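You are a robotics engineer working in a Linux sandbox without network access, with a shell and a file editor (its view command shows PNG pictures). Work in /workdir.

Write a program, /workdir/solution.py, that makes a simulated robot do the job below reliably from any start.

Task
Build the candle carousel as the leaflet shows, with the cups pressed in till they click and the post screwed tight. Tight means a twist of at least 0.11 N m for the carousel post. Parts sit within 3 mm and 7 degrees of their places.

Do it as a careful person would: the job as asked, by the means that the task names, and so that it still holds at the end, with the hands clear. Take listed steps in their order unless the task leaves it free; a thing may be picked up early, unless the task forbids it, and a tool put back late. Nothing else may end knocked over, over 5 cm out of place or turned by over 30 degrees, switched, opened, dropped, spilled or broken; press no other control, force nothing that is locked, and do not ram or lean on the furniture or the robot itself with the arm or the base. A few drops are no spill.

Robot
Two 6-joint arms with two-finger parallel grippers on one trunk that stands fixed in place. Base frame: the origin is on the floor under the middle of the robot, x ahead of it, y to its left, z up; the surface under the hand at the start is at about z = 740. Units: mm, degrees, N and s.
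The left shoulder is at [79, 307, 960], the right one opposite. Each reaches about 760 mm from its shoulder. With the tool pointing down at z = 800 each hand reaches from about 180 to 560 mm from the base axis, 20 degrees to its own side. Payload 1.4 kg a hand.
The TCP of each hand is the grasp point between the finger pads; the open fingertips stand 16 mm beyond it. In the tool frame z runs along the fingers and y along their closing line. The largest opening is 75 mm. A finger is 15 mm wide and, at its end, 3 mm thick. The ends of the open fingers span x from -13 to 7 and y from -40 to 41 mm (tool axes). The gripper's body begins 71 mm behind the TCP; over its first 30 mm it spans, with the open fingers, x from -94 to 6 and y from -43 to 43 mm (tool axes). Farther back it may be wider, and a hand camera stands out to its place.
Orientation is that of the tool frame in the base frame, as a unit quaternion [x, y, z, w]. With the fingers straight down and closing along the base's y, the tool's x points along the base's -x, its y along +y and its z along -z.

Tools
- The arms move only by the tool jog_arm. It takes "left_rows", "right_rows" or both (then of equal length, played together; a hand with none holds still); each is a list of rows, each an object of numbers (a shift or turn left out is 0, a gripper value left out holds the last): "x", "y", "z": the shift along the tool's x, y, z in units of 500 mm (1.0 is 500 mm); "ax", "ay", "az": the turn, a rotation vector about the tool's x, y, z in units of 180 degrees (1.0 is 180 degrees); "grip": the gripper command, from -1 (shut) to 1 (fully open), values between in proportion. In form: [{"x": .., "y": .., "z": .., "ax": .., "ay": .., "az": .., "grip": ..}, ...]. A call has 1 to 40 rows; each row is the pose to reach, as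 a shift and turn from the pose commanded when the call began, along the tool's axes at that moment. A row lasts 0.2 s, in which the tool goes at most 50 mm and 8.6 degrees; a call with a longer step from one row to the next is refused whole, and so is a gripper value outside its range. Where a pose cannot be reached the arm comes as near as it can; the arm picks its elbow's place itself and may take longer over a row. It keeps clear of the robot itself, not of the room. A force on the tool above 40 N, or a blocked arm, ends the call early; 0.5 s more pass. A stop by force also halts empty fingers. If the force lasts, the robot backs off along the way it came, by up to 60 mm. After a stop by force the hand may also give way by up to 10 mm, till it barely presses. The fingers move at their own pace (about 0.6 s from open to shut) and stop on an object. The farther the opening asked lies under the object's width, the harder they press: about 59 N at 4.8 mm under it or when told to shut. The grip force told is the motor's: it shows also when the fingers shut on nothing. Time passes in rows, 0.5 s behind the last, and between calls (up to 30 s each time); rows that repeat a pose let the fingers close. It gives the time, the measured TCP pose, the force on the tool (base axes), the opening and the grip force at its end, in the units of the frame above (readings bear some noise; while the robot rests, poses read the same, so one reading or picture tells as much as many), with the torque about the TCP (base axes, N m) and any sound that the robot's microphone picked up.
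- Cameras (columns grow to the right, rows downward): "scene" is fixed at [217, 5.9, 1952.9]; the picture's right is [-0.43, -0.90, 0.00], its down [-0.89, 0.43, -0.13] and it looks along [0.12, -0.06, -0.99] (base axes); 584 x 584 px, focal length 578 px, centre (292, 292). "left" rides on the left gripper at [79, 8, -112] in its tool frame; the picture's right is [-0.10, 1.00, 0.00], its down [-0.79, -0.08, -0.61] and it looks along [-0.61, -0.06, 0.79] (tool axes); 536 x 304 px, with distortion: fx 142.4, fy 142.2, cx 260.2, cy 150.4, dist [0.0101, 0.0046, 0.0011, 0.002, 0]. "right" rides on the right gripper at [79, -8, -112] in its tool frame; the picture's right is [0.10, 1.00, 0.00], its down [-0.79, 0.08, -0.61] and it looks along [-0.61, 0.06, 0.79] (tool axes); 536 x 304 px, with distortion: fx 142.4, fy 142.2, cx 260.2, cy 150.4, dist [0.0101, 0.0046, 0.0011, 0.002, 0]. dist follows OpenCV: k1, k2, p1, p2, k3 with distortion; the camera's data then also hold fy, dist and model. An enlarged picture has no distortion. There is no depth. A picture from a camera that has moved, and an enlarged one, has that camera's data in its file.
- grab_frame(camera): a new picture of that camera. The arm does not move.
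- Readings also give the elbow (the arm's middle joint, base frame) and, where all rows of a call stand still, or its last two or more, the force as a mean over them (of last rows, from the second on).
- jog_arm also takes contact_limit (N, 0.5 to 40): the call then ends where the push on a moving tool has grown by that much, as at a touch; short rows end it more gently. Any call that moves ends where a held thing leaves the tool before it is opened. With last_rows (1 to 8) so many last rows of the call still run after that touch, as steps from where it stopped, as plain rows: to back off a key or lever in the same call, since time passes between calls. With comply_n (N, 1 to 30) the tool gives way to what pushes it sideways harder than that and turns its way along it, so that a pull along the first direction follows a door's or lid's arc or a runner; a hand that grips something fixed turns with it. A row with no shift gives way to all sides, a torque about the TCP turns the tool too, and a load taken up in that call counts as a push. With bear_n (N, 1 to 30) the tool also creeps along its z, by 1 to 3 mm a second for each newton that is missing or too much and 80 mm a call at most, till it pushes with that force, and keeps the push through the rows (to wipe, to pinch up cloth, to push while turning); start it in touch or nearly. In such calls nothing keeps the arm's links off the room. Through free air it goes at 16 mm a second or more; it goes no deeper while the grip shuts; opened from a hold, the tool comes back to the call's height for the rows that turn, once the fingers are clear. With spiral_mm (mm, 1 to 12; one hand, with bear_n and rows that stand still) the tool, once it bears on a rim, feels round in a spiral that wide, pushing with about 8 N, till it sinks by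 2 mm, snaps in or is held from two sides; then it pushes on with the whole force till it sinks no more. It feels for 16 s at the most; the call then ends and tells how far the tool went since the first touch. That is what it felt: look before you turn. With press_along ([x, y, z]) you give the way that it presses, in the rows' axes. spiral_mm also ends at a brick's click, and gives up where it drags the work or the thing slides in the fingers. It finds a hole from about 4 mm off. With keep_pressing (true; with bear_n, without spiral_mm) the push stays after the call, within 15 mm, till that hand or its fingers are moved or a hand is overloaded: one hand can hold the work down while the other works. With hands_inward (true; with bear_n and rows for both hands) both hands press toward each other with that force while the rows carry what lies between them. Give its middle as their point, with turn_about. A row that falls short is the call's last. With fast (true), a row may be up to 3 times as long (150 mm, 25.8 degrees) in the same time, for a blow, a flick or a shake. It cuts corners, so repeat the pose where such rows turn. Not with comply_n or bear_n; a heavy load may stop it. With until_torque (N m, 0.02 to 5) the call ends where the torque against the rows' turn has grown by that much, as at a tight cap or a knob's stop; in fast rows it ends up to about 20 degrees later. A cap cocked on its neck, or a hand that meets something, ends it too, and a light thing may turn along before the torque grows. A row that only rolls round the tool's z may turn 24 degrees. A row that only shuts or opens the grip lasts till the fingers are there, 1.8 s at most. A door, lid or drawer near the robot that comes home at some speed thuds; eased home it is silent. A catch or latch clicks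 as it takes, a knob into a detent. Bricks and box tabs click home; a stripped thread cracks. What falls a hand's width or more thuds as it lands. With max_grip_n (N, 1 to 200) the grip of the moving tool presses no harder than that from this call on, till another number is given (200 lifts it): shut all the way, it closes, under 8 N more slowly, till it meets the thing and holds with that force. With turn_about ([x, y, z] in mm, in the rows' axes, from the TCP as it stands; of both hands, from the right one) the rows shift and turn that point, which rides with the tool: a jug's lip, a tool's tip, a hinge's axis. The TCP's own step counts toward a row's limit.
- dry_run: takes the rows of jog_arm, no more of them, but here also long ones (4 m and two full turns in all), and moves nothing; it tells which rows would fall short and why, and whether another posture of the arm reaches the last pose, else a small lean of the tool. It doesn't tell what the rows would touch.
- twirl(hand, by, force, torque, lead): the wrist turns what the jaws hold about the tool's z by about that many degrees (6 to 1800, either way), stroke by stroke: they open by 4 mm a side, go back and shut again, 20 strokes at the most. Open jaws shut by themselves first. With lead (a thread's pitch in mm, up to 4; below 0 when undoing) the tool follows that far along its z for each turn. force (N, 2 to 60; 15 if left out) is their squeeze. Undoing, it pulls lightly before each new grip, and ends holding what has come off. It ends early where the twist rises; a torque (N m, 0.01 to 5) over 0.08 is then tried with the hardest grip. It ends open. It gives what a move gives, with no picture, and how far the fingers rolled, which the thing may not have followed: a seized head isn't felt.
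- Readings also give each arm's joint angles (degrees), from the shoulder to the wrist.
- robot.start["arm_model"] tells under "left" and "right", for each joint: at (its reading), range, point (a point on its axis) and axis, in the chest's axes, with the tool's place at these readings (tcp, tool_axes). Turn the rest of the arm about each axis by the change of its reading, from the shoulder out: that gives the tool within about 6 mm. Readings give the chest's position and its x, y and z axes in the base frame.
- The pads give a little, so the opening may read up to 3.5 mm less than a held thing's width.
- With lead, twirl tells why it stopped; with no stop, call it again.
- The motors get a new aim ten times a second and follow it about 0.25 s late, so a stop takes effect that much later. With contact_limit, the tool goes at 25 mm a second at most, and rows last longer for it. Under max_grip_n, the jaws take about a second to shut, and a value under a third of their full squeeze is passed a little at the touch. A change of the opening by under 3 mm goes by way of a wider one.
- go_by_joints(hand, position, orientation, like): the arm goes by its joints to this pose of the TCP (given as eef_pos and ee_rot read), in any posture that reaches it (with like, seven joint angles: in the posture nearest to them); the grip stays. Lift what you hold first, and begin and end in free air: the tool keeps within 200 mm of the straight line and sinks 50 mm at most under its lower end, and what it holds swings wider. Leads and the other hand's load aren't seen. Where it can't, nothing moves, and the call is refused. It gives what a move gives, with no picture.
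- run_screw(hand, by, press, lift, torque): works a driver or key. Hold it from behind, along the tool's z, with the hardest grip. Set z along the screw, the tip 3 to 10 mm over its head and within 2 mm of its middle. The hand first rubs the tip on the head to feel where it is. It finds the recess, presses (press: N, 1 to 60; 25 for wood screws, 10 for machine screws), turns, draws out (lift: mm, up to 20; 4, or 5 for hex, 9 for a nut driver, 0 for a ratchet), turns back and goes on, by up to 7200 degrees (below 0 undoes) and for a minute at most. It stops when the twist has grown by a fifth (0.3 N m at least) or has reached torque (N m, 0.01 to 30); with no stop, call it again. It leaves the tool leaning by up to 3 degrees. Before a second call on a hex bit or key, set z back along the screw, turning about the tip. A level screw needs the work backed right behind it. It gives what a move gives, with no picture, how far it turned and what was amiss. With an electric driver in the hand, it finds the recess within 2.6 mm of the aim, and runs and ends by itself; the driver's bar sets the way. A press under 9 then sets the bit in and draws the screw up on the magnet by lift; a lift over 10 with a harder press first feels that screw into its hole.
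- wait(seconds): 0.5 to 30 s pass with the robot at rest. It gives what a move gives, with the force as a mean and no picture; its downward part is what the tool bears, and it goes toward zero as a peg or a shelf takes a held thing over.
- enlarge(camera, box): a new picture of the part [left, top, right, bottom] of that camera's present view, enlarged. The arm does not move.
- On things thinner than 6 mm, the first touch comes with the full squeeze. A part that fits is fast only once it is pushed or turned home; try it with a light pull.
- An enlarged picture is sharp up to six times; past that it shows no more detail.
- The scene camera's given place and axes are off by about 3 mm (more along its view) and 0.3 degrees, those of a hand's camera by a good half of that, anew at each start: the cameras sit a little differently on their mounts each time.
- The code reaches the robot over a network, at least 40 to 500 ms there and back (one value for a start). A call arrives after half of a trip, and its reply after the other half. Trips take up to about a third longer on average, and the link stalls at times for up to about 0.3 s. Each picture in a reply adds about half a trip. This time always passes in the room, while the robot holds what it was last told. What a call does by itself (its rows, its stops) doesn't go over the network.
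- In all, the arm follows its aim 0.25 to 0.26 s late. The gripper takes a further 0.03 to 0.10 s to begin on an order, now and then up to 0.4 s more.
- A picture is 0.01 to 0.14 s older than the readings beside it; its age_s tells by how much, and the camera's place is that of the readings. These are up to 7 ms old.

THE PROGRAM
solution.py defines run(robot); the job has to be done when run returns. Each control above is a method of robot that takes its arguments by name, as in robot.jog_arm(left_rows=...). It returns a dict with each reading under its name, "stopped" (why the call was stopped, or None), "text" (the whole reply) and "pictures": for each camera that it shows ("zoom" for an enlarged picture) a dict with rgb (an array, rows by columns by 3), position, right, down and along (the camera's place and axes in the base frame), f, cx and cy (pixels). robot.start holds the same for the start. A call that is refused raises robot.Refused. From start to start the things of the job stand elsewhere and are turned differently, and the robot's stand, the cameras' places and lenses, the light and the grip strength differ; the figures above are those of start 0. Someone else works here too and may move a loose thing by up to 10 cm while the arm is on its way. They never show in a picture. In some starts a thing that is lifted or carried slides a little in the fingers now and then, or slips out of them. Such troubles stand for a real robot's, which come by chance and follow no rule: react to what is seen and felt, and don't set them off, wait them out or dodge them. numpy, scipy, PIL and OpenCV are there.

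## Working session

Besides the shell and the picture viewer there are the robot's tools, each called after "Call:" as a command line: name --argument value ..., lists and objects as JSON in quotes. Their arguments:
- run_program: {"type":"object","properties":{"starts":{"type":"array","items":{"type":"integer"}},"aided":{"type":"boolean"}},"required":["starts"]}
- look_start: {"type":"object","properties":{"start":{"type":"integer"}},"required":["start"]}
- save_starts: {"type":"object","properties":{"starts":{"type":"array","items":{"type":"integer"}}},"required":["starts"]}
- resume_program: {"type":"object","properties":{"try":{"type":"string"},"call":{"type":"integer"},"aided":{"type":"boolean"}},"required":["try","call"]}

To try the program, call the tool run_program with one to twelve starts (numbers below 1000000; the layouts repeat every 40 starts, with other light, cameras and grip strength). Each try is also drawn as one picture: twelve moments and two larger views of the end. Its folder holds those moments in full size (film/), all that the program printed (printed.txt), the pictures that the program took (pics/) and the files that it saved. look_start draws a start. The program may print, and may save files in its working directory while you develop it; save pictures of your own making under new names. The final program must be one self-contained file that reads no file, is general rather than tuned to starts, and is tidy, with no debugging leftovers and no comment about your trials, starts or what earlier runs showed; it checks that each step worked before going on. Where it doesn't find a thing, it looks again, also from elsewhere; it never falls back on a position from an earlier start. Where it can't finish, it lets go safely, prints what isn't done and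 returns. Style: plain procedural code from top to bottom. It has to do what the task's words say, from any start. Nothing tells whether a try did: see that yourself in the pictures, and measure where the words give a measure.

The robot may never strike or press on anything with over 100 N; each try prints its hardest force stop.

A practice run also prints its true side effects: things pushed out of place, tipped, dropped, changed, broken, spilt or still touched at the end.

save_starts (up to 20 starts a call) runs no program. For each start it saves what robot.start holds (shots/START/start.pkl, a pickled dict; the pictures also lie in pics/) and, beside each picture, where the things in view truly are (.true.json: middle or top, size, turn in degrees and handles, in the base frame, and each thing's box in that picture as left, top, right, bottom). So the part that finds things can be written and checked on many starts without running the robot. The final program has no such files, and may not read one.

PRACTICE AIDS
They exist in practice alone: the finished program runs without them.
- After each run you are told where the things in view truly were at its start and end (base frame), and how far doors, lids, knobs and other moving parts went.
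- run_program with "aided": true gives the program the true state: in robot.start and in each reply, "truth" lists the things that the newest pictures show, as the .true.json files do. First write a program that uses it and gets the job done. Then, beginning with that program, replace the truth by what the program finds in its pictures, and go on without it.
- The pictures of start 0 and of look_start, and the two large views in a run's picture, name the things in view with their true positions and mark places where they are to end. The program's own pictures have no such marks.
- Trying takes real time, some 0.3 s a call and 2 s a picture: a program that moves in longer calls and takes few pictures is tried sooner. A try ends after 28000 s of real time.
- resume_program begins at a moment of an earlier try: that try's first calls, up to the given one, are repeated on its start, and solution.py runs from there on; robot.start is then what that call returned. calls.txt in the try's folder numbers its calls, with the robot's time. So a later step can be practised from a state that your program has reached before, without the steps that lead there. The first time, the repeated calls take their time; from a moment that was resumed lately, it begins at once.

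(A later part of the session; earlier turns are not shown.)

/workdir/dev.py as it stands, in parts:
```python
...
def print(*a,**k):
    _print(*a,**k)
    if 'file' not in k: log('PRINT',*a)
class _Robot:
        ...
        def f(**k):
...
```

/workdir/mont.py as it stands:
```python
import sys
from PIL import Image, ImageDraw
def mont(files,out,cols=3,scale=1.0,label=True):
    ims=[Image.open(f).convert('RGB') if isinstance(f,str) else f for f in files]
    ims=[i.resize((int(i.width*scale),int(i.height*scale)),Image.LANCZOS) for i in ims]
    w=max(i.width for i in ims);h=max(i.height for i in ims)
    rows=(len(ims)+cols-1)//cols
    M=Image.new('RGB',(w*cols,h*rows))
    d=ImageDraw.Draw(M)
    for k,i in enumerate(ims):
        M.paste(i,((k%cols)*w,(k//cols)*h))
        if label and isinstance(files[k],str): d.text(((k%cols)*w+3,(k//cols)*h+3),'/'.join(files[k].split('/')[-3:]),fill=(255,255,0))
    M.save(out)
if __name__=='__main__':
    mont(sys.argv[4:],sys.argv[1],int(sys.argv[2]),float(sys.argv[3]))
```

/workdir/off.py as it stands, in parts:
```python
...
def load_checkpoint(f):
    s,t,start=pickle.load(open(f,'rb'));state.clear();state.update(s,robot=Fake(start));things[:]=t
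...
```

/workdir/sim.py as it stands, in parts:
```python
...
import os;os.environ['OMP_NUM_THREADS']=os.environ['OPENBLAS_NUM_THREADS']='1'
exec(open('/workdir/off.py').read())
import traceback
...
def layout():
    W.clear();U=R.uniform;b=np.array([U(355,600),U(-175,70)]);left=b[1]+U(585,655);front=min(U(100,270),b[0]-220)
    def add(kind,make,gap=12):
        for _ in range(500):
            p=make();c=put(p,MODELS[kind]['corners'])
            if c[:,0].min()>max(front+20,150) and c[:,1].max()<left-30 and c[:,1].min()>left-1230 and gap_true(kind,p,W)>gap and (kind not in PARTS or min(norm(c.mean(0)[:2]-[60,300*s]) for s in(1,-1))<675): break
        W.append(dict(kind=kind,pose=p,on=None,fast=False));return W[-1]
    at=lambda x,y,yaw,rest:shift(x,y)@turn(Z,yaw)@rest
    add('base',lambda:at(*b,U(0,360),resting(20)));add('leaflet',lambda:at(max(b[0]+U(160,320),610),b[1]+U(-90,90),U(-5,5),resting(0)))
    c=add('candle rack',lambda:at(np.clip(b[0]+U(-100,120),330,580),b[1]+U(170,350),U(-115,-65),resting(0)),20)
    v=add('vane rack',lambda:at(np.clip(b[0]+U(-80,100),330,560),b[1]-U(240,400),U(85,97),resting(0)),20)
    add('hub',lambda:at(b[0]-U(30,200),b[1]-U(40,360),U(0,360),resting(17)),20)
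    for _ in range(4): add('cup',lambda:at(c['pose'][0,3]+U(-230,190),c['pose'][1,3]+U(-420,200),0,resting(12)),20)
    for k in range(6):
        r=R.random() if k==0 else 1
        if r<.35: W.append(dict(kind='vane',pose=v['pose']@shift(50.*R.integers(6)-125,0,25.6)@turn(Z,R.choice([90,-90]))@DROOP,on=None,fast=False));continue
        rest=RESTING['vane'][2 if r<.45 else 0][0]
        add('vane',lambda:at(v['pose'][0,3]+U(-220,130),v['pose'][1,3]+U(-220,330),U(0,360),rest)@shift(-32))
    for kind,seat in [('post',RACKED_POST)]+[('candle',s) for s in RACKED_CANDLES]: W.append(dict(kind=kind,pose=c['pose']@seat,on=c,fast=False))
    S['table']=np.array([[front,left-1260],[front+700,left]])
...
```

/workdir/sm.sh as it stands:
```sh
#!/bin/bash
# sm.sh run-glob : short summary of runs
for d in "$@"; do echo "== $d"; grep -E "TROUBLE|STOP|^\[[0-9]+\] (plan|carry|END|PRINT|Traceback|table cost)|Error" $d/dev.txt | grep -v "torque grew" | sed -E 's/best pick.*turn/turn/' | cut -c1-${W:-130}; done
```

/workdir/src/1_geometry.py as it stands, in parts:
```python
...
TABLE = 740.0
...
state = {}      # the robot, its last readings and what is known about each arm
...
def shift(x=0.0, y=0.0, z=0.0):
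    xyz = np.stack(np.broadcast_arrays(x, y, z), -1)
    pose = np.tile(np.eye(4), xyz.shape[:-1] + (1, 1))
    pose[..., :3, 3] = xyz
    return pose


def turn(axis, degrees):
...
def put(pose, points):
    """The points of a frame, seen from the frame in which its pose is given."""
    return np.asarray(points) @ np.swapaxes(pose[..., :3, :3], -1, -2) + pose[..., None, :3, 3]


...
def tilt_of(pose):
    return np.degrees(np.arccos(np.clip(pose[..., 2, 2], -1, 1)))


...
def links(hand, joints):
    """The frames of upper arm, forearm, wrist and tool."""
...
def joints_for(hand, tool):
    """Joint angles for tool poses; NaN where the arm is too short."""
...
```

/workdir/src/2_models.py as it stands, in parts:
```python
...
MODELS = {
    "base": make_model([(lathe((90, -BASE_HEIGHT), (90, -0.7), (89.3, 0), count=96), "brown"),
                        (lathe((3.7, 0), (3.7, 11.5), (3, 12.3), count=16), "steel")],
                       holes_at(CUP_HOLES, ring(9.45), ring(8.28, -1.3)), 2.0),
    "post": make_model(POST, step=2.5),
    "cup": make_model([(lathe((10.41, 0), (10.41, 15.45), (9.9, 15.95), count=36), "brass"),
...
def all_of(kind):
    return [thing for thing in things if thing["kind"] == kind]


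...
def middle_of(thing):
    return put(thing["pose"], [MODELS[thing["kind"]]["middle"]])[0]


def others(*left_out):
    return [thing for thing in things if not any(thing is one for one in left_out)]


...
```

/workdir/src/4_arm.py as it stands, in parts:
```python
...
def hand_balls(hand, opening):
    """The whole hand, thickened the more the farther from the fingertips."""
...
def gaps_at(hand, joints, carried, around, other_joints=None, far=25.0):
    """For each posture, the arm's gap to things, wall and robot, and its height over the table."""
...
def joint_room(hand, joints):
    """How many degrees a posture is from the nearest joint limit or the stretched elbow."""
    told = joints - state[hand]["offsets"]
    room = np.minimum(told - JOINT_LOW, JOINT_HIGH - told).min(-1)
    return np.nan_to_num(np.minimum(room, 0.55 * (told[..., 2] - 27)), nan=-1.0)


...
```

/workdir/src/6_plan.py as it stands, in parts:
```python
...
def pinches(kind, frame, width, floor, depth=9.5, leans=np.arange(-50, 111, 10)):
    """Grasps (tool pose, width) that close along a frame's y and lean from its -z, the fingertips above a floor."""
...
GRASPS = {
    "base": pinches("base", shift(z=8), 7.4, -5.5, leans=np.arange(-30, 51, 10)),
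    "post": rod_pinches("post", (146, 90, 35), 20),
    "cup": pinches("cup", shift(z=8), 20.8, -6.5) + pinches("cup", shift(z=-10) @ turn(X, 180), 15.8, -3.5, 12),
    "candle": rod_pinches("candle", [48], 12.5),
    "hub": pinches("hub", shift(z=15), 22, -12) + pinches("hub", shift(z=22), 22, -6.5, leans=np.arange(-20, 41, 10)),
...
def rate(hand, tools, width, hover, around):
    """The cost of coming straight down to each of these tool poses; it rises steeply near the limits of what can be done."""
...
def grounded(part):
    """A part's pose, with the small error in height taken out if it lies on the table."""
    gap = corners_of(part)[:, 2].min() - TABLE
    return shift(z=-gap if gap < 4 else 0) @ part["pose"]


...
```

```bash
cd /workdir && for s in 1 2 5 8 12 16; do W=150 ./sm.sh runs/034_start$s | grep -v " plan \| carry \|table cost" | cut -c1-150 | uniq -f1 | head -14; done; grep -h "TEXT" runs/034_start*/dev.txt | grep -i "reach" | sed -E 's/.*\(row [0-9]+: //; s/; short.*//' | sort | uniq -c; sed -n 329,338p runs/034_start0/calls.txt | cut -c1-200
```

```text
== runs/034_start1
[445] TROUBLE something is in the way of the right hand 
[1042] TROUBLE a candle does not sit well 
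[1078] TROUBLE no way was found to take the candle to its place 
[1117] TROUBLE a candle was not found 
[1129] TROUBLE no way was found to take the candle to its place 
[1146] PRINT Not built in: 1 x candle (no way was found to take the candle to its place).
[1146] END real 2865 s cpu 298 s rss 357
== runs/034_start2
[922] PRINT The carousel is built.
[922] END real 2587 s cpu 257 s rss 371
== runs/034_start5
[309] STOP jog_arm stopped in row 12 (left hand): the held thing left the tool; the commanded pose is now the measured one
[309] TROUBLE the left arm was stopped: stopped in row 12 (left hand): the held thing left the tool; the commanded pose is now the measured one 
[318] TROUBLE no way was found to take the cup to its place 
[623] TROUBLE the fingers missed the vane 
[1062] PRINT The carousel is built.
[1062] END real 2492 s cpu 323 s rss 372
== runs/034_start8
[748] TROUBLE the vane is not where it was seen 
[763] TROUBLE the fingers missed the vane 
[903] STOP jog_arm stopped in row 6 (right hand): the held thing left the tool; the commanded pose is now the measured one
[903] TROUBLE the right arm was stopped: stopped in row 6 (right hand): the held thing left the tool; the commanded pose is now the measured one 
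[1108] PRINT The carousel is built.
[1108] END real 2936 s cpu 364 s rss 378
== runs/034_start12
[726] TROUBLE the hub is not where it was seen 
[941] PRINT The carousel is built.
[941] END real 2655 s cpu 292 s rss 371
== runs/034_start16
[787] TROUBLE the hub is not where it was seen 
[982] PRINT The carousel is built.
[982] END real 2785 s cpu 357 s rss 371
     56 the arm would meet the robot's body
329 746.9 s enlarge
330 748.8 s jog_arm
331 750.2 s jog_arm
332 751.6 s jog_arm
333 752.8 s jog_arm
334 754.8 s jog_arm
335 755.1 s enlarge
336 759.0 s wait
337 760.1 s jog_arm
338 762.9 s wait
```

```bash
cd /workdir && awk -F'[][]' '$2>=964 && $2<=1300' runs/034_start15/dev.txt | grep "recognise\|table cost\|load" | sed -E 's/recognise vane pic [0-9]+ \[[^]]*\]//; s/array//g; s/ t[0-9]+$//' | cut -c1-130 | head -64
```

```text
[964]  q 0.98 (([ 343.6, -580.1,  750. ]), ([ -5.,  -3., -76.]))
[975] load vane q 0.92 first 0.92 change [-1.4 -0.3 -1.3  1.  -0.6 -0.5] w 29.6
[975] table cost 83.0 [ 208.34 -493.93  748.2 ] -20.0 77.0
[979]  q 0.30 (([ 245.5, -549.9,  769.8]), ([-78.,   0.,  -1.]))
[981]  q 0.26 (([ 247.5, -540. ,  754.7]), ([-73.,   8.,  17.]))
[983]  q 0.88 (([ 249.4, -558.3,  753.1]), ([-80.,   8., 144.]))
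[985]  q 0.99 (([ 249.9, -559.5,  751.9]), ([-80.,   8., 144.]))
[997] load vane q 0.97 first 0.97 change [-0.  -0.  -1.2  0.1  0.2  0.3] w 14.8
[997] table cost 146.0 [267.64 116.32 747.  ] -140.0 90.0
[1000] load vane q 0.96 first 0.96 change [ 0.1  0.  -0.2  0.3 -0.1  0.1] w 14.8
[1009]  q 0.96 (([233.5,  99.4, 749.2]), ([-140.,   -9.,   90.]))
[1021] load vane q 0.92 first 0.76 change [ 2.1 -0.1 -0.2 -1.   4.1  1.1] w 14.8
[1021] table cost 133.0 [480.39  24.79 747.  ] -120.0 90.0
[1023] load vane q 0.96 first 0.96 change [ 0.1  0.  -0.2 -0.2 -0.  -0.3] w 14.8
[1032]  q 0.88 (([449.4,   1.4, 751.9]), ([-120.,    8.,  145.]))
[1045] load vane q 1.00 first 1.00 change [ 1.   0.1 -0.4  0.7 -0.  -0.1] w 14.8
[1045] table cost 135.0 [359.13 404.39 747.  ] -40.0 90.0
[1047] load vane q 1.00 first 1.00 change [ 0.1  0.  -0.1 -0.2 -0.  -0. ] w 14.8
[1054]  q 0.99 (([382.6, 382.5, 749.6]), ([-40.,  -8.,  90.]))
[1064] load vane q 0.89 first 0.89 change [-0.   0.  -0.   0.3 -0.1  0.2] w 14.8
[1064] table cost 91.0 [346.29 478.83 752.3 ] -140.0 28.0
[1066] load vane q 0.99 first 0.99 change [ 0.   0.  -0.  -0.1  0.  -0.1] w 14.8
[1073]  q 0.53 (([299.9, 479.2, 748.7]), ([-138.,    6.,  140.]))
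[1075]  q 0.52 (([307.9, 476.9, 740.3]), ([-131.,   -7.,   93.]))
[1077]  q 0.85 (([299.4, 480.6, 751.1]), ([-137.,    8.,  144.]))
[1079]  q 0.93 (([299.4, 479.9, 750.3]), ([-137.,    8.,  145.]))
[1089] load vane q 0.94 first 0.94 change [0.8 0.  0.5 0.1 0.  0. ] w 14.8
[1089] table cost 173.0 [377.58 411.34 758.5 ] -80.0 144.0
[1091] load vane q 0.96 first 0.96 change [ 0.   0.  -0.  -0.  -0.1 -0. ] w 14.8
[1099]  q 0.97 (([377.6, 379.1, 748.5]), ([-80.,   8., 144.]))
[1109] load vane q 0.96 first 0.81 change [  2.3   0.2  -1.5   2.3 -11.6  -0.1] w 14.8
[1109] table cost 175.0 [377.58 411.34 758.5 ] -80.0 144.0
[1111] load vane q 0.97 first 0.97 change [-0.3 -0.   0.6 -0.4 -0.   0.2] w 14.8
[1118]  q 0.96 (([374.1, 376. , 748.7]), ([-80.,   8., 144.]))
[1128] load vane q 0.99 first 0.99 change [ 0.3  0.1  0.2  1.  -0.1 -0.3] w 14.8
[1128] table cost 135.0 [359.13 404.39 747.  ] -40.0 90.0
[1130] load vane q 0.99 first 0.99 change [ 0.   0.  -0.  -0.2  0.1  0.1] w 14.8
[1137]  q 1.00 (([381.3, 382.1, 749.3]), ([-41.,  -8.,  90.]))
[1148] load vane q 0.88 first 0.88 change [-0.   0.1  0.3  0.4  0.3 -0. ] w 14.8
[1148] table cost 87.0 [346.29 478.83 752.3 ] -140.0 28.0
[1150] load vane q 1.00 first 1.00 change [ 0.   0.   0.  -0.1  0.  -0.1] w 14.8
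[1158]  q 0.90 (([297.9, 477.1, 749.7]), ([-143.,    7.,  144.]))
[1169] load vane q 0.96 first 0.96 change [ 0.4  0.  -0.9  0.   0.  -0.1] w 14.8
[1169] table cost 174.0 [478.29  25.56 758.5 ] -120.0 144.0
[1171] load vane q 0.96 first 0.96 change [ 0.4  0.   0.2 -0.1 -0.2  0. ] w 14.8
[1179]  q 0.94 (([458.2,  -0.4, 752.4]), ([-120.,    8.,  145.]))
[1192] load vane q 0.97 first 0.97 change [ 1.8  0.  -0.5 -0.   0.1  0.2] w 14.8
[1192] table cost 135.0 [359.13 404.39 747.  ] -40.0 90.0
[1194] load vane q 1.00 first 1.00 change [ 0.2  0.  -0.2 -0.1 -0.  -0.2] w 14.8
[1201]  q 1.00 (([385.4, 383. , 749.7]), ([-41.,  -8.,  90.]))
[1213] load vane q 0.98 first 0.98 change [ 0.1  0.1  0.3  0.8 -0.8 -0.5] w 14.8
[1213] table cost 128.0 [368.73 410.06 747.  ] -60.0 90.0
[1215] load vane q 0.97 first 0.97 change [ 0.  -0.  -0.  -0.   0.1  0. ] w 14.8
[1222]  q 0.91 (([361.9, 369.9, 748.6]), ([-62.,   8., 144.]))
[1233] load vane q 0.99 first 0.99 change [ 1.2  0.1  0.4  1.3 -0.1 -0.2] w 14.8
[1233] table cost 133.0 [339.13 404.39 747.  ] -40.0 90.0
[1235] load vane q 1.00 first 1.00 change [ 0.1  0.  -0.1 -0.2  0.   0.1] w 14.8
[1242]  q 1.00 (([363.1, 382.2, 749.5]), ([-41.,  -8.,  90.]))
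[1252] load vane q 0.87 first 0.87 change [-0.1  0.1  0.3 -0.1  0.2 -0.1] w 14.8
[1252] table cost 89.0 [318.26 486.69 752.3 ] -120.0 28.0
[1254] load vane q 0.98 first 0.98 change [ 0.  -0.  -0.  -0.1  0.1 -0.1] w 14.8
[1262]  q 0.86 (([278.9, 475.5, 750.1]), ([-119.,    8.,  144.]))
[1274] load vane q 0.97 first 0.97 change [-0.7  0.   0.2  0.7 -0.1  0.1] w 14.8
[1274] table cost 174.0 [377.58 411.34 758.5 ] -80.0 144.0
```

```bash
cd /workdir && cat > /tmp/t3.py <<'EOF'
exec(open('/workdir/off.py').read())
C=MODELS['vane']['corners']
for com in ([12,0,7.5],[20,0,8.1],[28,0,9]):
    rolls=np.arange(-180,180,5.);pit=np.arange(-30,30,.25)
    P=turn(Y,pit)[:,None]@turn(X,rolls)
    h=-(put(P,C-com)[...,2].min(-1))
    print('com',com);print(' '.join('%d:%.1f(%d)'%(r,a,b) for r,a,b in zip(rolls,h.min(0),pit[h.argmin(0)])))
G=GRASPS['vane']
for k,(g,w) in enumerate(G):
    d=-g[:3,2]
    if w==16: print(k,'phi %.0f'%np.degrees(np.arctan2(d[1],d[2])),'+' if g[0,1]>0 else '-',end=' | ')
EOF
python /tmp/t3.py
```

```text
com [12, 0, 7.5]
-180:11.8(-4) -175:12.4(-4) -170:13.0(-5) -165:13.4(-5) -160:13.7(-6) -155:14.0(-6) -150:14.1(-7) -145:14.2(-7) -140:14.1(-8) -135:13.9(-8) -130:13.6(-8) -125:13.3(-8) -120:12.9(-8) -115:12.4(-8) -110:11.8(-8) -105:11.2(-8) -100:10.5(-8) -95:9.7(-8) -90:8.8(-8) -85:8.9(-6) -80:8.8(-5) -75:9.1(-3) -70:9.7(0) -65:10.6(2) -60:11.5(5) -55:12.3(7) -50:13.0(10) -45:13.5(12) -40:14.1(14) -35:14.7(15) -30:15.4(15) -25:16.0(15) -20:16.5(15) -15:17.0(14) -10:17.4(13) -5:17.6(12) 0:17.7(11) 5:18.0(10) 10:18.2(9) 15:18.2(8) 20:18.1(6) 25:17.9(5) 30:17.5(4) 35:17.0(2) 40:16.3(1) 45:15.6(0) 50:14.8(-1) 55:14.0(-2) 60:13.3(-4) 65:12.4(-5) 70:11.4(-6) 75:10.4(-7) 80:9.8(-8) 85:9.3(-8) 90:8.8(-8) 95:9.2(-7) 100:9.6(-6) 105:9.8(-4) 110:10.1(-3) 115:10.2(-1)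 120:10.3(0) 125:10.5(1) 130:10.7(2) 135:10.8(4) 140:11.0(5) 145:11.1(6) 150:11.2(5) 155:11.4(4) 160:11.5(2) 165:11.5(0) 170:11.6(-1) 175:11.8(-2)
com [20, 0, 8.1]
-180:11.8(-3) -175:12.4(-4) -170:13.1(-5) -165:13.6(-5) -160:14.0(-6) -155:14.4(-6) -150:14.6(-7) -145:14.7(-7) -140:14.7(-8) -135:14.6(-8) -130:14.4(-8) -125:14.2(-8) -120:13.8(-8) -115:13.4(-8) -110:12.9(-8) -105:12.3(-8) -100:11.6(-8) -95:10.8(-8) -90:10.0(-8) -85:9.9(-6) -80:9.7(-5) -75:9.7(-3) -70:10.0(0) -65:10.5(2) -60:11.1(5) -55:11.5(7) -50:11.9(10) -45:12.2(12) -40:12.6(14) -35:13.0(15) -30:13.7(15) -25:14.3(15) -20:15.0(15) -15:15.6(14) -10:16.1(13) -5:16.5(12) 0:16.7(11) 5:17.2(10) 10:17.5(9) 15:17.7(8) 20:17.8(6) 25:17.7(5) 30:17.5(4) 35:17.1(2) 40:16.6(1) 45:16.1(0) 50:15.4(-1) 55:14.8(-2) 60:14.1(-4) 65:13.4(-5) 70:12.5(-6) 75:11.6(-7) 80:11.0(-8) 85:10.5(-8) 90:10.0(-8) 95:10.2(-7) 100:10.3(-5) 105:10.3(-4) 110:10.3(-3) 115:10.2(-1) 120:10.1(0) 125:10.0(1) 130:9.9(3) 135:9.8(4) 140:9.7(5) 145:9.7(6) 150:9.9(5) 155:10.3(4) 160:10.6(2) 165:10.8(0) 170:11.2(-1) 175:11.5(-2)
com [28, 0, 9]
-180:11.4(-3) -175:12.2(-4) -170:13.0(-5) -165:13.6(-5) -160:14.1(-6) -155:14.5(-6) -150:14.8(-7) -145:15.0(-7) -140:15.1(-7) -135:15.1(-8) -130:15.0(-8) -125:14.8(-8) -120:14.5(-8) -115:14.2(-8) -110:13.8(-8) -105:13.2(-8) -100:12.7(-8) -95:11.9(-8) -90:11.1(-8) -85:10.9(-6) -80:10.6(-5) -75:10.4(-3) -70:10.4(0) -65:10.6(2) -60:10.8(5) -55:11.0(7) -50:11.0(10) -45:11.1(12) -40:11.3(14) -35:11.5(15) -30:12.3(16) -25:13.0(15) -20:13.7(15) -15:14.4(14) -10:15.0(13) -5:15.6(12) 0:16.1(11) 5:16.6(10) 10:17.1(9) 15:17.4(8) 20:17.7(6) 25:17.8(5) 30:17.7(4) 35:17.5(2) 40:17.2(1) 45:16.8(0) 50:16.3(-1) 55:15.7(-2) 60:15.1(-4) 65:14.5(-5) 70:13.7(-6) 75:12.9(-7) 80:12.3(-8) 85:11.7(-8) 90:11.1(-8) 95:11.1(-7) 100:11.0(-5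) 105:10.7(-4) 110:10.5(-3) 115:10.1(-1) 120:9.7(0) 125:9.3(1) 130:8.9(3) 135:8.5(4) 140:8.2(5) 145:8.0(6) 150:8.3(5) 155:8.9(4) 160:9.3(2) 165:9.8(0) 170:10.4(0) 175:10.9(-2)
0 phi 0 - | 1 phi -8 - | 2 phi -15 - | 3 phi -22 - | 4 phi -30 - | 5 phi -38 - | 6 phi -45 - | 7 phi -53 - | 8 phi -60 - | 9 phi -67 - | 10 phi -75 - | 11 phi -83 - | 12 phi -90 - | 13 phi -98 - | 14 phi -105 - | 15 phi -113 - | 16 phi -120 - | 17 phi -180 - | 18 phi 172 - | 19 phi 165 - | 20 phi 158 - | 21 phi 150 - | 22 phi 142 - | 23 phi 135 - | 24 phi 127 - | 25 phi 120 - | 26 phi 113 - | 27 phi 105 - | 28 phi 98 - | 29 phi 90 - | 30 phi 82 - | 31 phi 75 - | 32 phi 68 - | 33 phi 60 - | 50 phi -70 + | 51 phi -62 + | 52 phi -55 + | 53 phi -48 + | 54 phi -40 + | 55 phi -32 + | 56 phi -25 + | 57 phi -17 + | 58 phi -10 + | 59 phi -3 + | 60 phi 5 + | 61 phi 13 + | 62 phi 20 + | 63 phi 28 + | 64 phi 35 + | 65 phi 43 + | 66 phi 50 + | 67 phi 110 + | 68 phi 118 + | 69 phi 125 + | 70 phi 132 + | 71 phi 140 + | 72 phi 148 + | 73 phi 155 + | 74 phi 163 + | 75 phi 170 + | 76 phi 178 + | 77 phi -175 + | 78 phi -168 + | 79 phi -160 + | 80 phi -152 + | 81 phi -145 + | 82 phi -138 + | 83 phi -130 + | 
```

```bash
cd /workdir && cat > lg.sh <<'EOF'
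#!/bin/bash
# lg.sh run from to : log excerpt
awk -F'[][]' -v a=$2 -v b=$3 '$2>=a && $2<=b' runs/$1/dev.txt | grep -v "CHECKPOINT" | sed -E 's/array//g; s/ t[0-9]+$//; s/ +/ /g; s/\(\[ ?/[/g; s/\]\)/]/g' | cut -c1-${W:-150}
EOF
chmod +x lg.sh; ./lg.sh 034_start1 1020 1080; ./lg.sh 034_start1 436 446
```

```text
[1020] see cup q 0.72 at [392. 73.1 764. ] [-162.9 -0. 0. ] d [-0.4 -0.3 0. ] rot 0.2
[1021] see candle q 0.98 at [391.9 73. 766. ] [-87.9 -0.7 0.1] d [-0.1 -0.1 -0. ] rot 0.7
[1021] sits candle q 0.98 [ 0.13 0.09 -0. ] tilt 0.6
[1022] see cup q 0.78 at [364.7 -48. 764.4] [-102.6 -0. -0. ] d [-0. 0.2 0.2] rot 0.2
[1023] see candle q 0.00 at [364.7 -48. 766.4] [17.4 0. -0. ] d [0. 0. 0.] rot 0.0
[1023] sits candle q 0.00 [0. 0. 0.] tilt 0.0
[1026] see cup q 0.89 at [362.3 -47.8 766.9] [-102.5 0.1 -0. ] d [-2.5 0.2 2.5] rot 0.1
[1027] see candle q 1.00 at [363.3 -48.6 768.7] [17.6 0.1 0. ] d [ 1. -0.8 -0.2] rot 0.2
[1027] sits candle q 1.00 [ 0.58 1.16 -0.18] tilt 0.1
[1028] see cup q 0.73 at [314.6 26.1 767.1] [137. -0.1 -0. ] d [-0.6 -0.4 0.3] rot 0.3
[1029] see candle q 0.33 at [317.3 21.5 769.1] [-133. -0.2 -0.2] d [ 2.7 -4.5 0. ] rot 0.3
[1029] sits candle q 0.33 [-5.04 1.49 0.04] tilt 0.3
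[1031] see cup q 0.83 at [315.1 29.5 769.3] [136.9 -0.1 -0. ] d [0.5 3.4 2.3] rot 0.1
[1032] see candle q 0.98 at [314.5 29.9 771.5] [-133.3 0.1 -1.3] d [-0.7 0.4 0.2] rot 1.3
[1032] sits candle q 0.98 [0.77 0.14 0.16] tilt 1.3
[1033] see cup q 0.00 at [436.5 2.2 769.2] [-118. 0. 0.] d [0. 0. 0.] rot 0.2
[1036] see cup q 0.07 at [440.8 4.6 769.3] [-118. 0. -0.] d [4.2 2.4 0.1] rot 0.2
[1039] see cup q 0.13 at [444.1 1.5 769.2] [-118. -0. -0.] d [ 7.6 -0.7 0. ] rot 0.2
[1041] see cup q 0.93 at [438.9 -2.6 766.7] [-118.2 0.1 0. ] d [ 2.4 -4.8 -2.6] rot 0.4
[1042] see candle q 0.97 at [439.3 0.1 766.6] [-118. 0.3 0.2] d [ 0.4 2.7 -2. ] rot 0.3
[1042] sits candle q 0.97 [-2.52 -0.93 -2.02] tilt 0.2
[1042] TROUBLE a candle does not sit well 
[1045] recognise candle pic 1045 [439. -3. 806.] q 0.17 ([439.1, 22.3, 805.7], [-130., 0., 0.])
[1048] recognise candle pic 1048 [439. -3. 806.] q 0.56 ([439.4, -0.3, 805.5], [-121., 0., -0.])
[1051] recognise candle pic 1051 [439. -3. 806.] q 0.84 ([390.4, 74.2, 805.6], [171., 0., -1.])
[1053] recognise candle pic 1053 [390. 74. 806.] q 0.00 
[1055] recognise candle pic 1055 [390. 74. 806.] q 0.84 ([390.1, 74.4, 805.5], [111., 0., 0.])
[1057] recognise candle pic 1057 [390. 74. 806.] q 0.00 
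[1076] recognise candle pic 1065 [ 488. -120. 748.] q 0.93 ([450.1, -30. , 783. ], [-42., 0., 0.])
[1076] recognise candle pic 1076 [618. 314. 748.] q 0.32 ([509.8, 117.6, 776.4], [0., -0., -0.])
[1076] recognise candle pic 1059 [490. -76. 748.] q 1.00 ([481.2, -64.7, 749.4], [-42., 88., 12.])
[1076] recognise candle pic 1070 [481. 106. 748.] q 0.95 ([455.3, 47.5, 779.9], [21., 0., 0.])
[1076] recognise candle pic 1069 [480. 105. 748.] q 1.00 ([472.7, 86. , 763.7], [66., 76., -179.])
[1078] recognise candle pic 1078 [450. -30. 783.] q 0.71 ([439.5, 2.5, 787.4], [-176., -1., 1.])
[1078] TROUBLE no way was found to take the candle to its place 
[437] recognise hub pic 437 [ 365. -139. 761.] q 0.93 ([365. , -138.4, 761. ], [83., -0., 0.])
[437] carry right [501.12 -60.81] [380. 20.] 150.0
[440] see base q 1.00 at [498.1 -59.5 759.5] [154.3 -0. 0. ] d [-3. 1.3 -0.3] rot 0.4
[443] see base q 0.99 at [496.6 -57.7 759.3] [154. -0. 0.] d [-1.5 1.8 -0.2] rot 0.3
[445] TROUBLE something is in the way of the right hand 
```

```bash
cd /workdir && ./lg.sh 034_start5 296 372 | grep -v "see base"; echo; ./lg.sh 034_start5 612 640
```

```text
[297] recognise cup pic 297 [435. 363. 754.] q 0.86 ([433.7, 364.9, 753.8], [-5., 1., 0.])
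[297] plan cup left 6 pick 1 onward 5 finish 5 best pick 0 best finish 4 turn 0.0 tilts 9 10
[300] see cup q 0.84 at [435. 365.4 749.4] [-5. -0. 0.1] d [ 1.3 0.4 -2.4] rot 0.7
[303] see cup q 0.89 at [434.8 365.4 748.4] [-5.2 -0. 0.1] d [-0.1 0.1 -1. ] rot 0.3
[308] load cup q 0.91 first 0.91 change [ 0.8 0.1 -0. -0.3 -0.1 0.1] w 20.0
[308] seat costs [42. 5. inf]
[308] route 150 6
[309] STOP jog_arm stopped in row 12 (left hand): the held thing left the tool; the commanded pose is now the measured one
[309] TEXT jog_arm stopped in row 12 (left hand): the held thing left the tool; the commanded pose is now the measured one
[309] TROUBLE the left arm was stopped: stopped in row 12 (left hand): the held thing left the tool; the commanded pose is now the measured one 
[312] recognise cup pic 312 [492. 161. 755.] q 0.22 ([506.5, 151.9, 756.8], [12., 68., -180.])
[314] recognise cup pic 314 [492. 161. 755.] q 0.26 ([506.3, 140.4, 756.3], [31., 65., -179.])
[316] recognise cup pic 316 [492. 161. 755.] q 0.84 ([483.4, 249.7, 751.9], [178., -2., -179.])
[318] recognise cup pic 318 [483. 250. 752.] q 0.80 ([483.3, 252.3, 748.7], [179., -4., -180.])
[318] TROUBLE no way was found to take the cup to its place 
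[321] recognise cup pic 321 [640. 306. 756.] q 0.94 ([645.4, 305.5, 752. ], [-4., -1., 0.])
[321] plan cup left 8 pick 20 onward 48 finish 56 best pick 20 best finish 4 turn 0 tilts 31 30
[324] see cup q 0.79 at [644.1 307.7 750.1] [-3.5 -0.1 0.1] d [-1.4 2.2 0.1] rot 0.6
[328] see cup q 0.73 at [643.8 307.2 750.2] [-3.5 -0.1 0.1] d [-0.3 -0.5 0.1] rot 0.0
[334] load cup q 0.91 first 0.29 change [-5.4 0.1 1.7 0.7 -2. -0.8] w 19.6
[334] seat costs [59. 48. inf]
[334] route 120 4
[336] load cup q 0.94 first 0.94 change [ 1.3 0.1 1.4 -0.4 3.2 0.7] w 19.6
[345] load cup q 0.90 first 0.90 change [ 0. -0. -0.1 -0. 0.1 0.2] w 19.6
[349] TEXT jog_arm heard: snap
[349] pushed cup 14.0 gap 5.1 height nan clicks 1 [0.5, -1.9, 9.7]
[352] route 150 6
[354] recognise cup pic 354 [603. 382. 755.] q 0.88 ([604.4, 384.1, 751.8], [2., -0., 0.])
[354] plan cup left 3 pick 10 onward 9 finish 9 best pick 9 best finish 4 turn 0.0 tilts 20 20
[357] see cup q 0.70 at [604. 384.7 750.1] [ 2. -0. 0.1] d [-0.5 0.5 0.3] rot 0.6
[361] see cup q 0.70 at [603.6 384.4 749.9] [ 1.9 -0. 0.1] d [-0.4 -0.3 -0.2] rot 0.0
[367] load cup q 0.75 first 0.75 change [ 0.2 0.1 2.5 1.7 -0.7 1.4] w 20.0
[367] seat costs [5. 7.]
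[367] route 150 6
[370] load cup q 0.75 first 0.75 change [ 0.1 0. -0.2 -0.3 0. -0.2] w 20.0

[614] see vane q 0.84 at [646.4 -29.6 745.4] [-53.5 -3.8 -75.8] d [ 0.3 3.3 -0.7] rot 0.9
[619] see vane q 0.83 at [646. -29.6 745.9] [-53.7 -3.8 -75.6] d [-0.3 -0. 0.5] rot 0.3
[623] TROUBLE the fingers missed the vane 
[628] recognise vane pic 628 [669. -52. 749.] q 0.98 ([665.9, -60.3, 748.7], [-45., -4., -75.])
[628] plan vane right 16 pick 56 onward 131 finish inf best pick 56 best finish 20 turn 0 tilts 45 120
[631] see vane q 0.84 at [639.6 -41. 745. ] [-44.6 -3.8 -75.8] d [-0.2 0.5 -0.3] rot 0.4
[634] see vane q 0.81 at [639.5 -41. 745.1] [-44.7 -3.8 -75.6] d [-0. -0. 0.1] rot 0.2
[640] load vane q 0.85 first 0.85 change [ 1.7 -0. -3.5 0.3 2.3 -1.8] w 14.8
[640] seat costs [inf inf inf inf inf inf]
[640] table cost 112.0 [328.34 166.07 746.2 ] -20.0 77.0
```

```bash
cd /workdir && ./lg.sh 034_start5 378 450 | grep "recognise\|plan\|TROUBLE\|load\|table"; ./lg.sh 034_start8 735 770 | cut -c1-130;  ./lg.sh 034_start8 895 925 | cut -c1-130; ls runs/034_start5/ov/*.png | grep -E "03(1[0-9]|[89][0-9])" | xargs -n1 basename | tr '\n' ' '
```

```text
[384] recognise cup pic 384 [483. 252. 749.] q 0.82 ([483. , 252.3, 748.7], [177., -0., 177.])
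[384] TROUBLE no way was found to take the cup to its place 
[387] recognise cup pic 387 [483. 252. 749.] q 0.86 ([484.3, 249.7, 749.4], [176., 5., 176.])
[387] TROUBLE no way was found to take the cup to its place 
[390] recognise cup pic 390 [484. 250. 749.] q 0.81 ([484.3, 249.3, 749.5], [174., 5., 178.])
[390] TROUBLE no way was found to take the cup to its place 
[393] recognise cup pic 393 [484. 249. 750.] q 0.79 ([484.2, 249.6, 753.9], [-2., 0., 0.])
[393] plan cup left 2 pick 16 onward 14 finish 14 best pick 10 best finish 4 turn 0.0 tilts 30 30
[404] load cup q 0.81 first 0.81 change [ 0.8 0.1 0.1 0.1 0.3 -0.1] w 20.0
[406] load cup q 0.73 first 0.73 change [-0. 0. 0.1 0. -0.1 -0. ] w 20.0
[411] load cup q 0.72 first 0.72 change [ 0. -0. -0.1 -0. -0. -0. ] w 20.0
[423] plan candle left 6 pick 1 onward 4 finish 4 best pick 1 best finish 2 turn 0.0 tilts 10 10
[435] load candle q 0.98 first 0.98 change [-1.4 0. -0.1 0.3 0.4 -0.2] w 11.5
[437] load candle q 0.98 first 0.98 change [ 0.3 0. -0.3 -0.1 -0.1 0.1] w 11.5
[444] load candle q 0.98 first 0.98 change [ 0.3 0. -0.5 -0. -0.2 0.2] w 11.5
[741] see hub q 0.82 at [278.3 104.1 939.2] [176.6 -0.4 -0.1] d [-0.1 1.1 -0.3] rot 0.8
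[741] plan vane right 87 pick 21 onward 20 finish 20 best pick 13 best finish 19 turn 0.0 tilts 38 15
[745] see vane q 0.96 at [ 457.7 -191.8 756.2] [-160.4 -1. -34.8] d [-2.2 -0.4 -1.9] rot 1.2
[748] see vane q 0.32 at [ 457.5 -193.7 755.9] [-162.1 -1.6 -36.1] d [-0.2 -1.9 -0.4] rot 2.4
[748] TROUBLE the vane is not where it was seen 
[753] recognise vane pic 753 [ 429. -205. 761.] q 0.96 ([430.1, -204.7, 762. ], [-160., -0., -35.])
[753] plan vane right 87 pick 25 onward 20 finish 20 best pick 17 best finish 19 turn 0.0 tilts 38 15
[756] see vane q 0.95 at [ 458.5 -192.9 756.1] [-159.7 -0.8 -34.8] d [-0.6 -1.9 -1.3] rot 0.8
[759] see vane q 0.54 at [ 458.7 -192.4 755.1] [-161.9 -2.5 -36.9] d [ 0.2 0.5 -1. ] rot 3.6
[763] TROUBLE the fingers missed the vane 
[768] recognise vane pic 768 [ 556. -155. 748.] q 0.96 ([555.5, -154.3, 748.2], [-43., -4., -76.])
[768] plan vane right 41 pick 3 onward 85 finish inf best pick 3 best finish 19 turn 0 tilts 5 77
[897] see vane q 0.98 at [ 318.3 -390.8 745. ] [-65.1 -4. -76.6] d [ 1.5 -0.4 -0.8] rot 0.4
[900] see vane q 0.99 at [ 318.7 -389.6 744.5] [-64.9 -4.1 -76.6] d [ 0.3 1.2 -0.6] rot 0.2
[903] STOP jog_arm stopped in row 6 (right hand): the held thing left the tool; the commanded pose is now the measured one
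[903] TEXT jog_arm stopped in row 6 (right hand): the held thing left the tool; the commanded pose is now the measured one
[903] TROUBLE the right arm was stopped: stopped in row 6 (right hand): the held thing left the tool; the commanded pose is now th
[906] recognise vane pic 906 [ 338. -416. 750.] q 0.98 ([336.6, -417. , 749.2], [-59., -4., -76.])
[906] plan vane right 41 pick 4 onward 84 finish inf best pick 4 best finish 20 turn 0 tilts 5 77
[909] see vane q 0.99 at [ 317.3 -393.7 744.9] [-59.7 -4. -76.5] d [ 1.3 -1.5 -0.9] rot 0.4
[912] see vane q 0.99 at [ 317.3 -392.2 744.4] [-59.5 -4. -76.6] d [-0. 1.5 -0.6] rot 0.2
[916] load vane q 0.97 first 0.97 change [-0.5 -0.3 0.1 1.5 -1. -1.2] w 29.4
[916] seat costs [inf]
[916] table cost 59.0 [ 291.85 -175.71 746.2 ] 20.0 77.0
[918] load vane q 0.96 first 0.96 change [ 0.2 -0.1 -0.3 0.3 0. 0.1] w 29.4
[925] recognise vane pic 925 [ 319. -161. 750.] q 0.99 ([317.1, -162.5, 748.7], [20., -3., -76.])
[925] plan vane left 52 pick 10 onward 50 finish 50 best pick 3 best finish 20 turn -30.0 tilts 21 55
0312_139_cup.png 0314_140_cup.png 0316_141_cup.png 0318_142_cup.png 0384_163_cup.png 0387_164_cup.png 0390_165_cup.png 0393_166_cup.png 0396_167_cup.png 0399_168_cup.png 
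```

```bash
cd /workdir && ls runs/034_start8/ov/*.png | grep -E "07(4[5-9]|5[0-9])" | xargs -n1 basename | tr '\n' ' '; python mont.py /tmp/m.png 3 0.8 runs/034_start5/ov/{0316_141_cup,0387_164_cup,0393_166_cup}.png $(ls runs/034_start8/ov/*.png | grep -E "07(4[5-9]|5[0-9])") $(ls runs/034_start5/ov/*.png | grep -E "0619")
```

```text
0745_272_vane.png 0748_273_vane.png 0753_274_vane.png 0756_275_vane.png 0759_276_vane.png 
```

View /tmp/m.png

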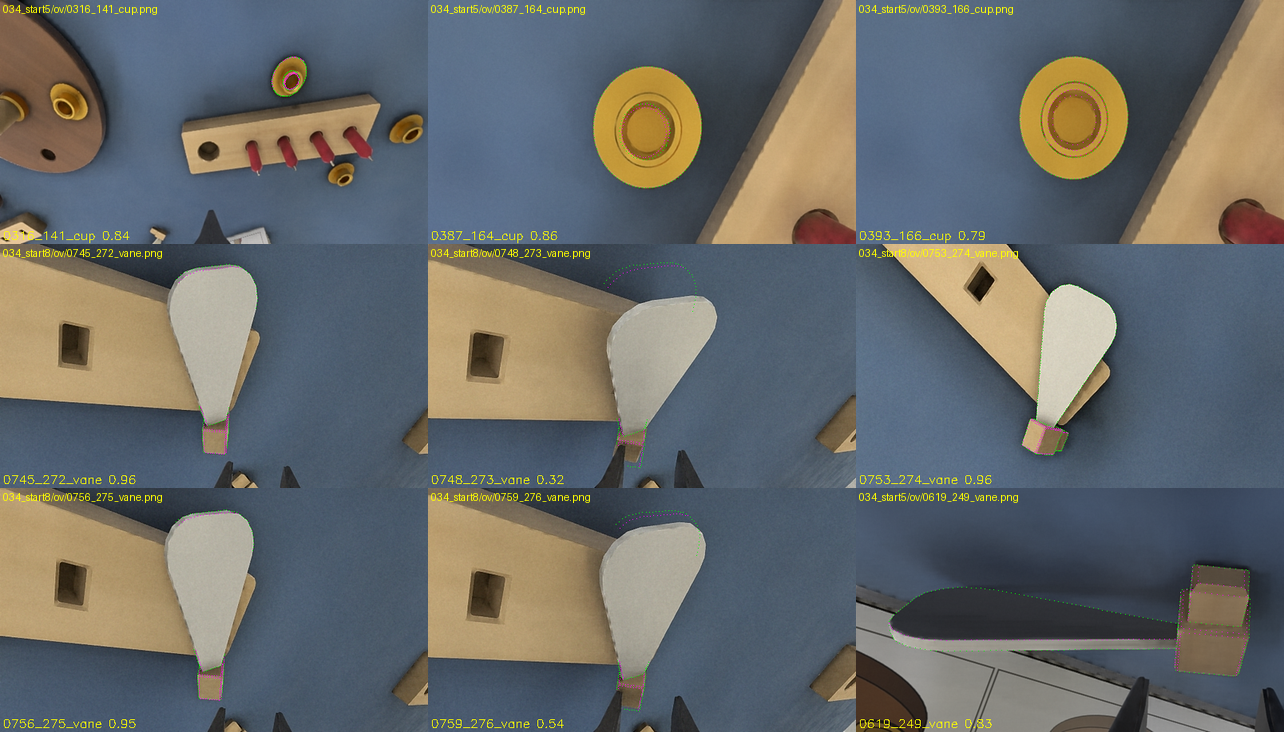

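```bash
cd /workdir && grep -c "robot's body" runs/0[23]*_start*/dev.txt | grep -v ":0"; grep "robot's body" runs/034_start{15,16,8,0,1,2,5,12}/dev.txt | cut -c1-60,110-220 | head -20; cat > /tmp/t4.py <<'EOF'
exec(open('/workdir/off.py').read())
for run in sys.argv[1:]:
  calls=[int(l[1:l.index(']')]) for l in open(f'runs/{run}/dev.txt') if "robot's body" in l]
  load_checkpoint(sorted(glob.glob(f'runs/{run}/cp*.pkl'),key=os.path.getmtime)[-1])
  rec=pickle.load(open(f'runs/{run}/moves.pkl','rb'))
  for hand,q0,qg,s0,s1,q,c,n in [r for r in rec if r[6] in calls][:7]:
    told=q-state[hand]['offsets'];u,f,w,t=links(hand,q)
    print(c,hand,'goal',(qg-state[hand]['offsets']).round(),'got',told.round(),'elbow',f[:3,3].round(),'wrist',w[:3,3].round(),'tcp',t[:3,3].round(),'cam',(t@state[hand]['mount'])[:3,3].round(),gaps_at(hand,q[None],hand_balls(hand,43),[]).round())
EOF
python /tmp/t4.py 034_start4 034_start15 034_start16
```

```text
runs/024_start8/dev.txt:1
runs/034_start12/dev.txt:2
runs/034_start15/dev.txt:1
runs/034_start4/dev.txt:53
runs/034_start15/dev.txt:[420] TEXT jog_arm left hand out of(row 10: the arm would meet the robot's body; short by 7.0 mm and 5.0 degrees)
runs/034_start12/dev.txt:[319] TEXT jog_arm left hand out ofrow 9: the arm would meet the robot's body; short by 12.0 mm and 2.0 degrees)
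runs/034_start12/dev.txt:[321] TEXT jog_arm left hand out of(row 11: the arm would meet the robot's body; short by 11.0 mm and 2.0 degrees)
601 left goal [69. 51. 75. 60. 90. -7.] got [68. 50. 75. 59. 91. -7.] elbow [ 152.   95. 1126.] wrist [ 243. -118. 1027.] tcp [216. -42. 797.] cam [205.  20. 921.] [[ 6. 39.]]
603 left goal [69. 50. 77. 58. 90. -7.] got [68. 50. 75. 59. 91. -7.] elbow [ 152.   95. 1126.] wrist [ 243. -118. 1027.] tcp [216. -41. 797.] cam [205.  20. 922.] [[ 6. 39.]]
604 left goal [69. 50. 77. 58. 90. -7.] got [68. 50. 75. 59. 91. -7.] elbow [ 152.   95. 1126.] wrist [ 243. -118. 1027.] tcp [216. -41. 797.] cam [205.  20. 922.] [[ 6. 39.]]
605 left goal [69. 50. 77. 58. 90. -7.] got [68. 50. 75. 59. 91. -7.] elbow [ 152.   95. 1126.] wrist [ 243. -118. 1027.] tcp [216. -41. 797.] cam [205.  20. 922.] [[ 6. 39.]]
606 left goal [69. 52. 78. 55. 90. -7.] got [68. 50. 75. 59. 91. -7.] elbow [ 152.   95. 1126.] wrist [ 243. -118. 1027.] tcp [216. -41. 797.] cam [205.  20. 922.] [[ 6. 39.]]
616 left goal [69. 51. 75. 60. 90. -7.] got [68. 50. 75. 61. 89. -7.] elbow [ 152.   97. 1128.] wrist [ 246. -117. 1032.] tcp [213. -38. 804.] cam [205.  22. 929.] [[ 5. 45.]]
618 left goal [69. 50. 77. 58. 90. -7.] got [68. 50. 75. 61. 89. -7.] elbow [ 152.   97. 1128.] wrist [ 246. -117. 1032.] tcp [213. -38. 804.] cam [205.  22. 929.] [[ 5. 45.]]
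420 left goal [ -2.  23. 140.  43. 100. -17.] got [ -5.  22. 139.  43.  99. -15.] elbow [ 179.  313. 1200.] wrist [313. 326. 987.] tcp [168. 354. 794.] cam [152. 364. 930.] [[-1. 36.]]
```

```bash
cd /workdir && cat > /tmp/t5.py <<'EOF'
exec(open('/workdir/off.py').read())
load_checkpoint(sorted(glob.glob('runs/034_start14/cp*.pkl'),key=os.path.getmtime)[-1])
c=[t for t in all_of('cup') if not t['done']][0];print(middle_of(c),state['left']['offsets'],state['left']['root'],[(t['kind'],middle_of(t).round()) for t in things if t['kind'] in('candle','candle rack','leaflet')],state['left']['mount'][:3,3])
G=pinches("cup", shift(z=8), 20.8, -6.5,leans=np.arange(35,66,2.5))
az=np.arange(-40,41,5.)
print('az  ',az)
for g,w in G:
    tools=shift(*grounded(c)[:3,3])@turn(Z,az)@g
    q=joints_for('left',tools)
    b=hand_balls('left',w+12)
    print('%.0f'%(180-tilt_of(g)),'room',joint_room('left',q).round()[3:-3:2],'h %.0f'%((put(tools[0],b[:,:3])[:,2]-b[:,3]).min()-TABLE),'all',rate('left',tools,w,35,others(c)).round()[3:-3],'nocandle',rate('left',tools,w,35,others(c,*all_of('candle'))).min().round(),'none',rate('left',tools,w,35,[]).min().round())
EOF
python /tmp/t5.py
```

```text
[734.35 254.8  755.02] [ 0.61 -0.55  0.47 -2.31  0.1  -1.18] [-3.13  0.14 -3.57] [('leaflet', array([848., -15., 872.])), ('candle rack', array([557., 282., 751.])), ('candle', array([568., 371., 783.])), ('candle', array([563., 331., 783.])), ('candle', array([558., 291., 782.])), ('candle', array([553., 252., 782.]))] [  79.65    7.12 -113.86]
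az   [-40. -35. -30. -25. -20. -15. -10.  -5.   0.   5.  10.  15.  20.  25.  30.  35.  40.]
35 room [-1. -1. -1. -1. -1. -1.] h 13 all [inf inf inf inf inf inf inf inf inf inf inf] nocandle inf none inf
38 room [-1. -1. -1. -1. -1. -1.] h 13 all [inf inf inf inf inf inf inf inf inf inf inf] nocandle inf none inf
40 room [-1. -1. -1. -1. -1. -1.] h 12 all [inf inf inf inf inf inf inf inf inf inf inf] nocandle inf none inf
42 room [-1. -1. -1. -1. -1. -1.] h 12 all [inf inf inf inf inf inf inf inf inf inf inf] nocandle inf none inf
45 room [-1. -5. -0. -3. -1. -1.] h 12 all [inf inf inf inf inf inf inf inf inf inf inf] nocandle inf none inf
48 room [-2.  5.  6.  5.  0. -1.] h 12 all [inf inf inf inf inf inf inf inf inf inf inf] nocandle inf none 75.0
50 room [ 5.  9. 10. 10.  6. -4.] h 12 all [inf inf inf inf inf inf inf inf inf inf inf] nocandle inf none 67.0
52 room [ 9. 13. 14. 13. 10.  4.] h 6 all [inf inf inf inf inf inf inf inf inf inf inf] nocandle inf none 70.0
55 room [12. 15. 16. 16. 13.  8.] h -1 all [inf inf inf inf inf inf inf inf inf inf inf] nocandle inf none 95.0
57 room [15. 18. 19. 18. 16. 11.] h -8 all [inf inf inf inf inf inf inf inf inf inf inf] nocandle inf none inf
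60 room [17. 20. 21. 20. 18. 13.] h -15 all [inf inf inf inf inf inf inf inf inf inf inf] nocandle inf none inf
62 room [19. 21. 22. 22. 20. 15.] h -22 all [inf inf inf inf inf inf inf inf inf inf inf] nocandle inf none inf
65 room [20. 23. 24. 23. 21. 17.] h -29 all [inf inf inf inf inf inf inf inf inf inf inf] nocandle inf none inf
```

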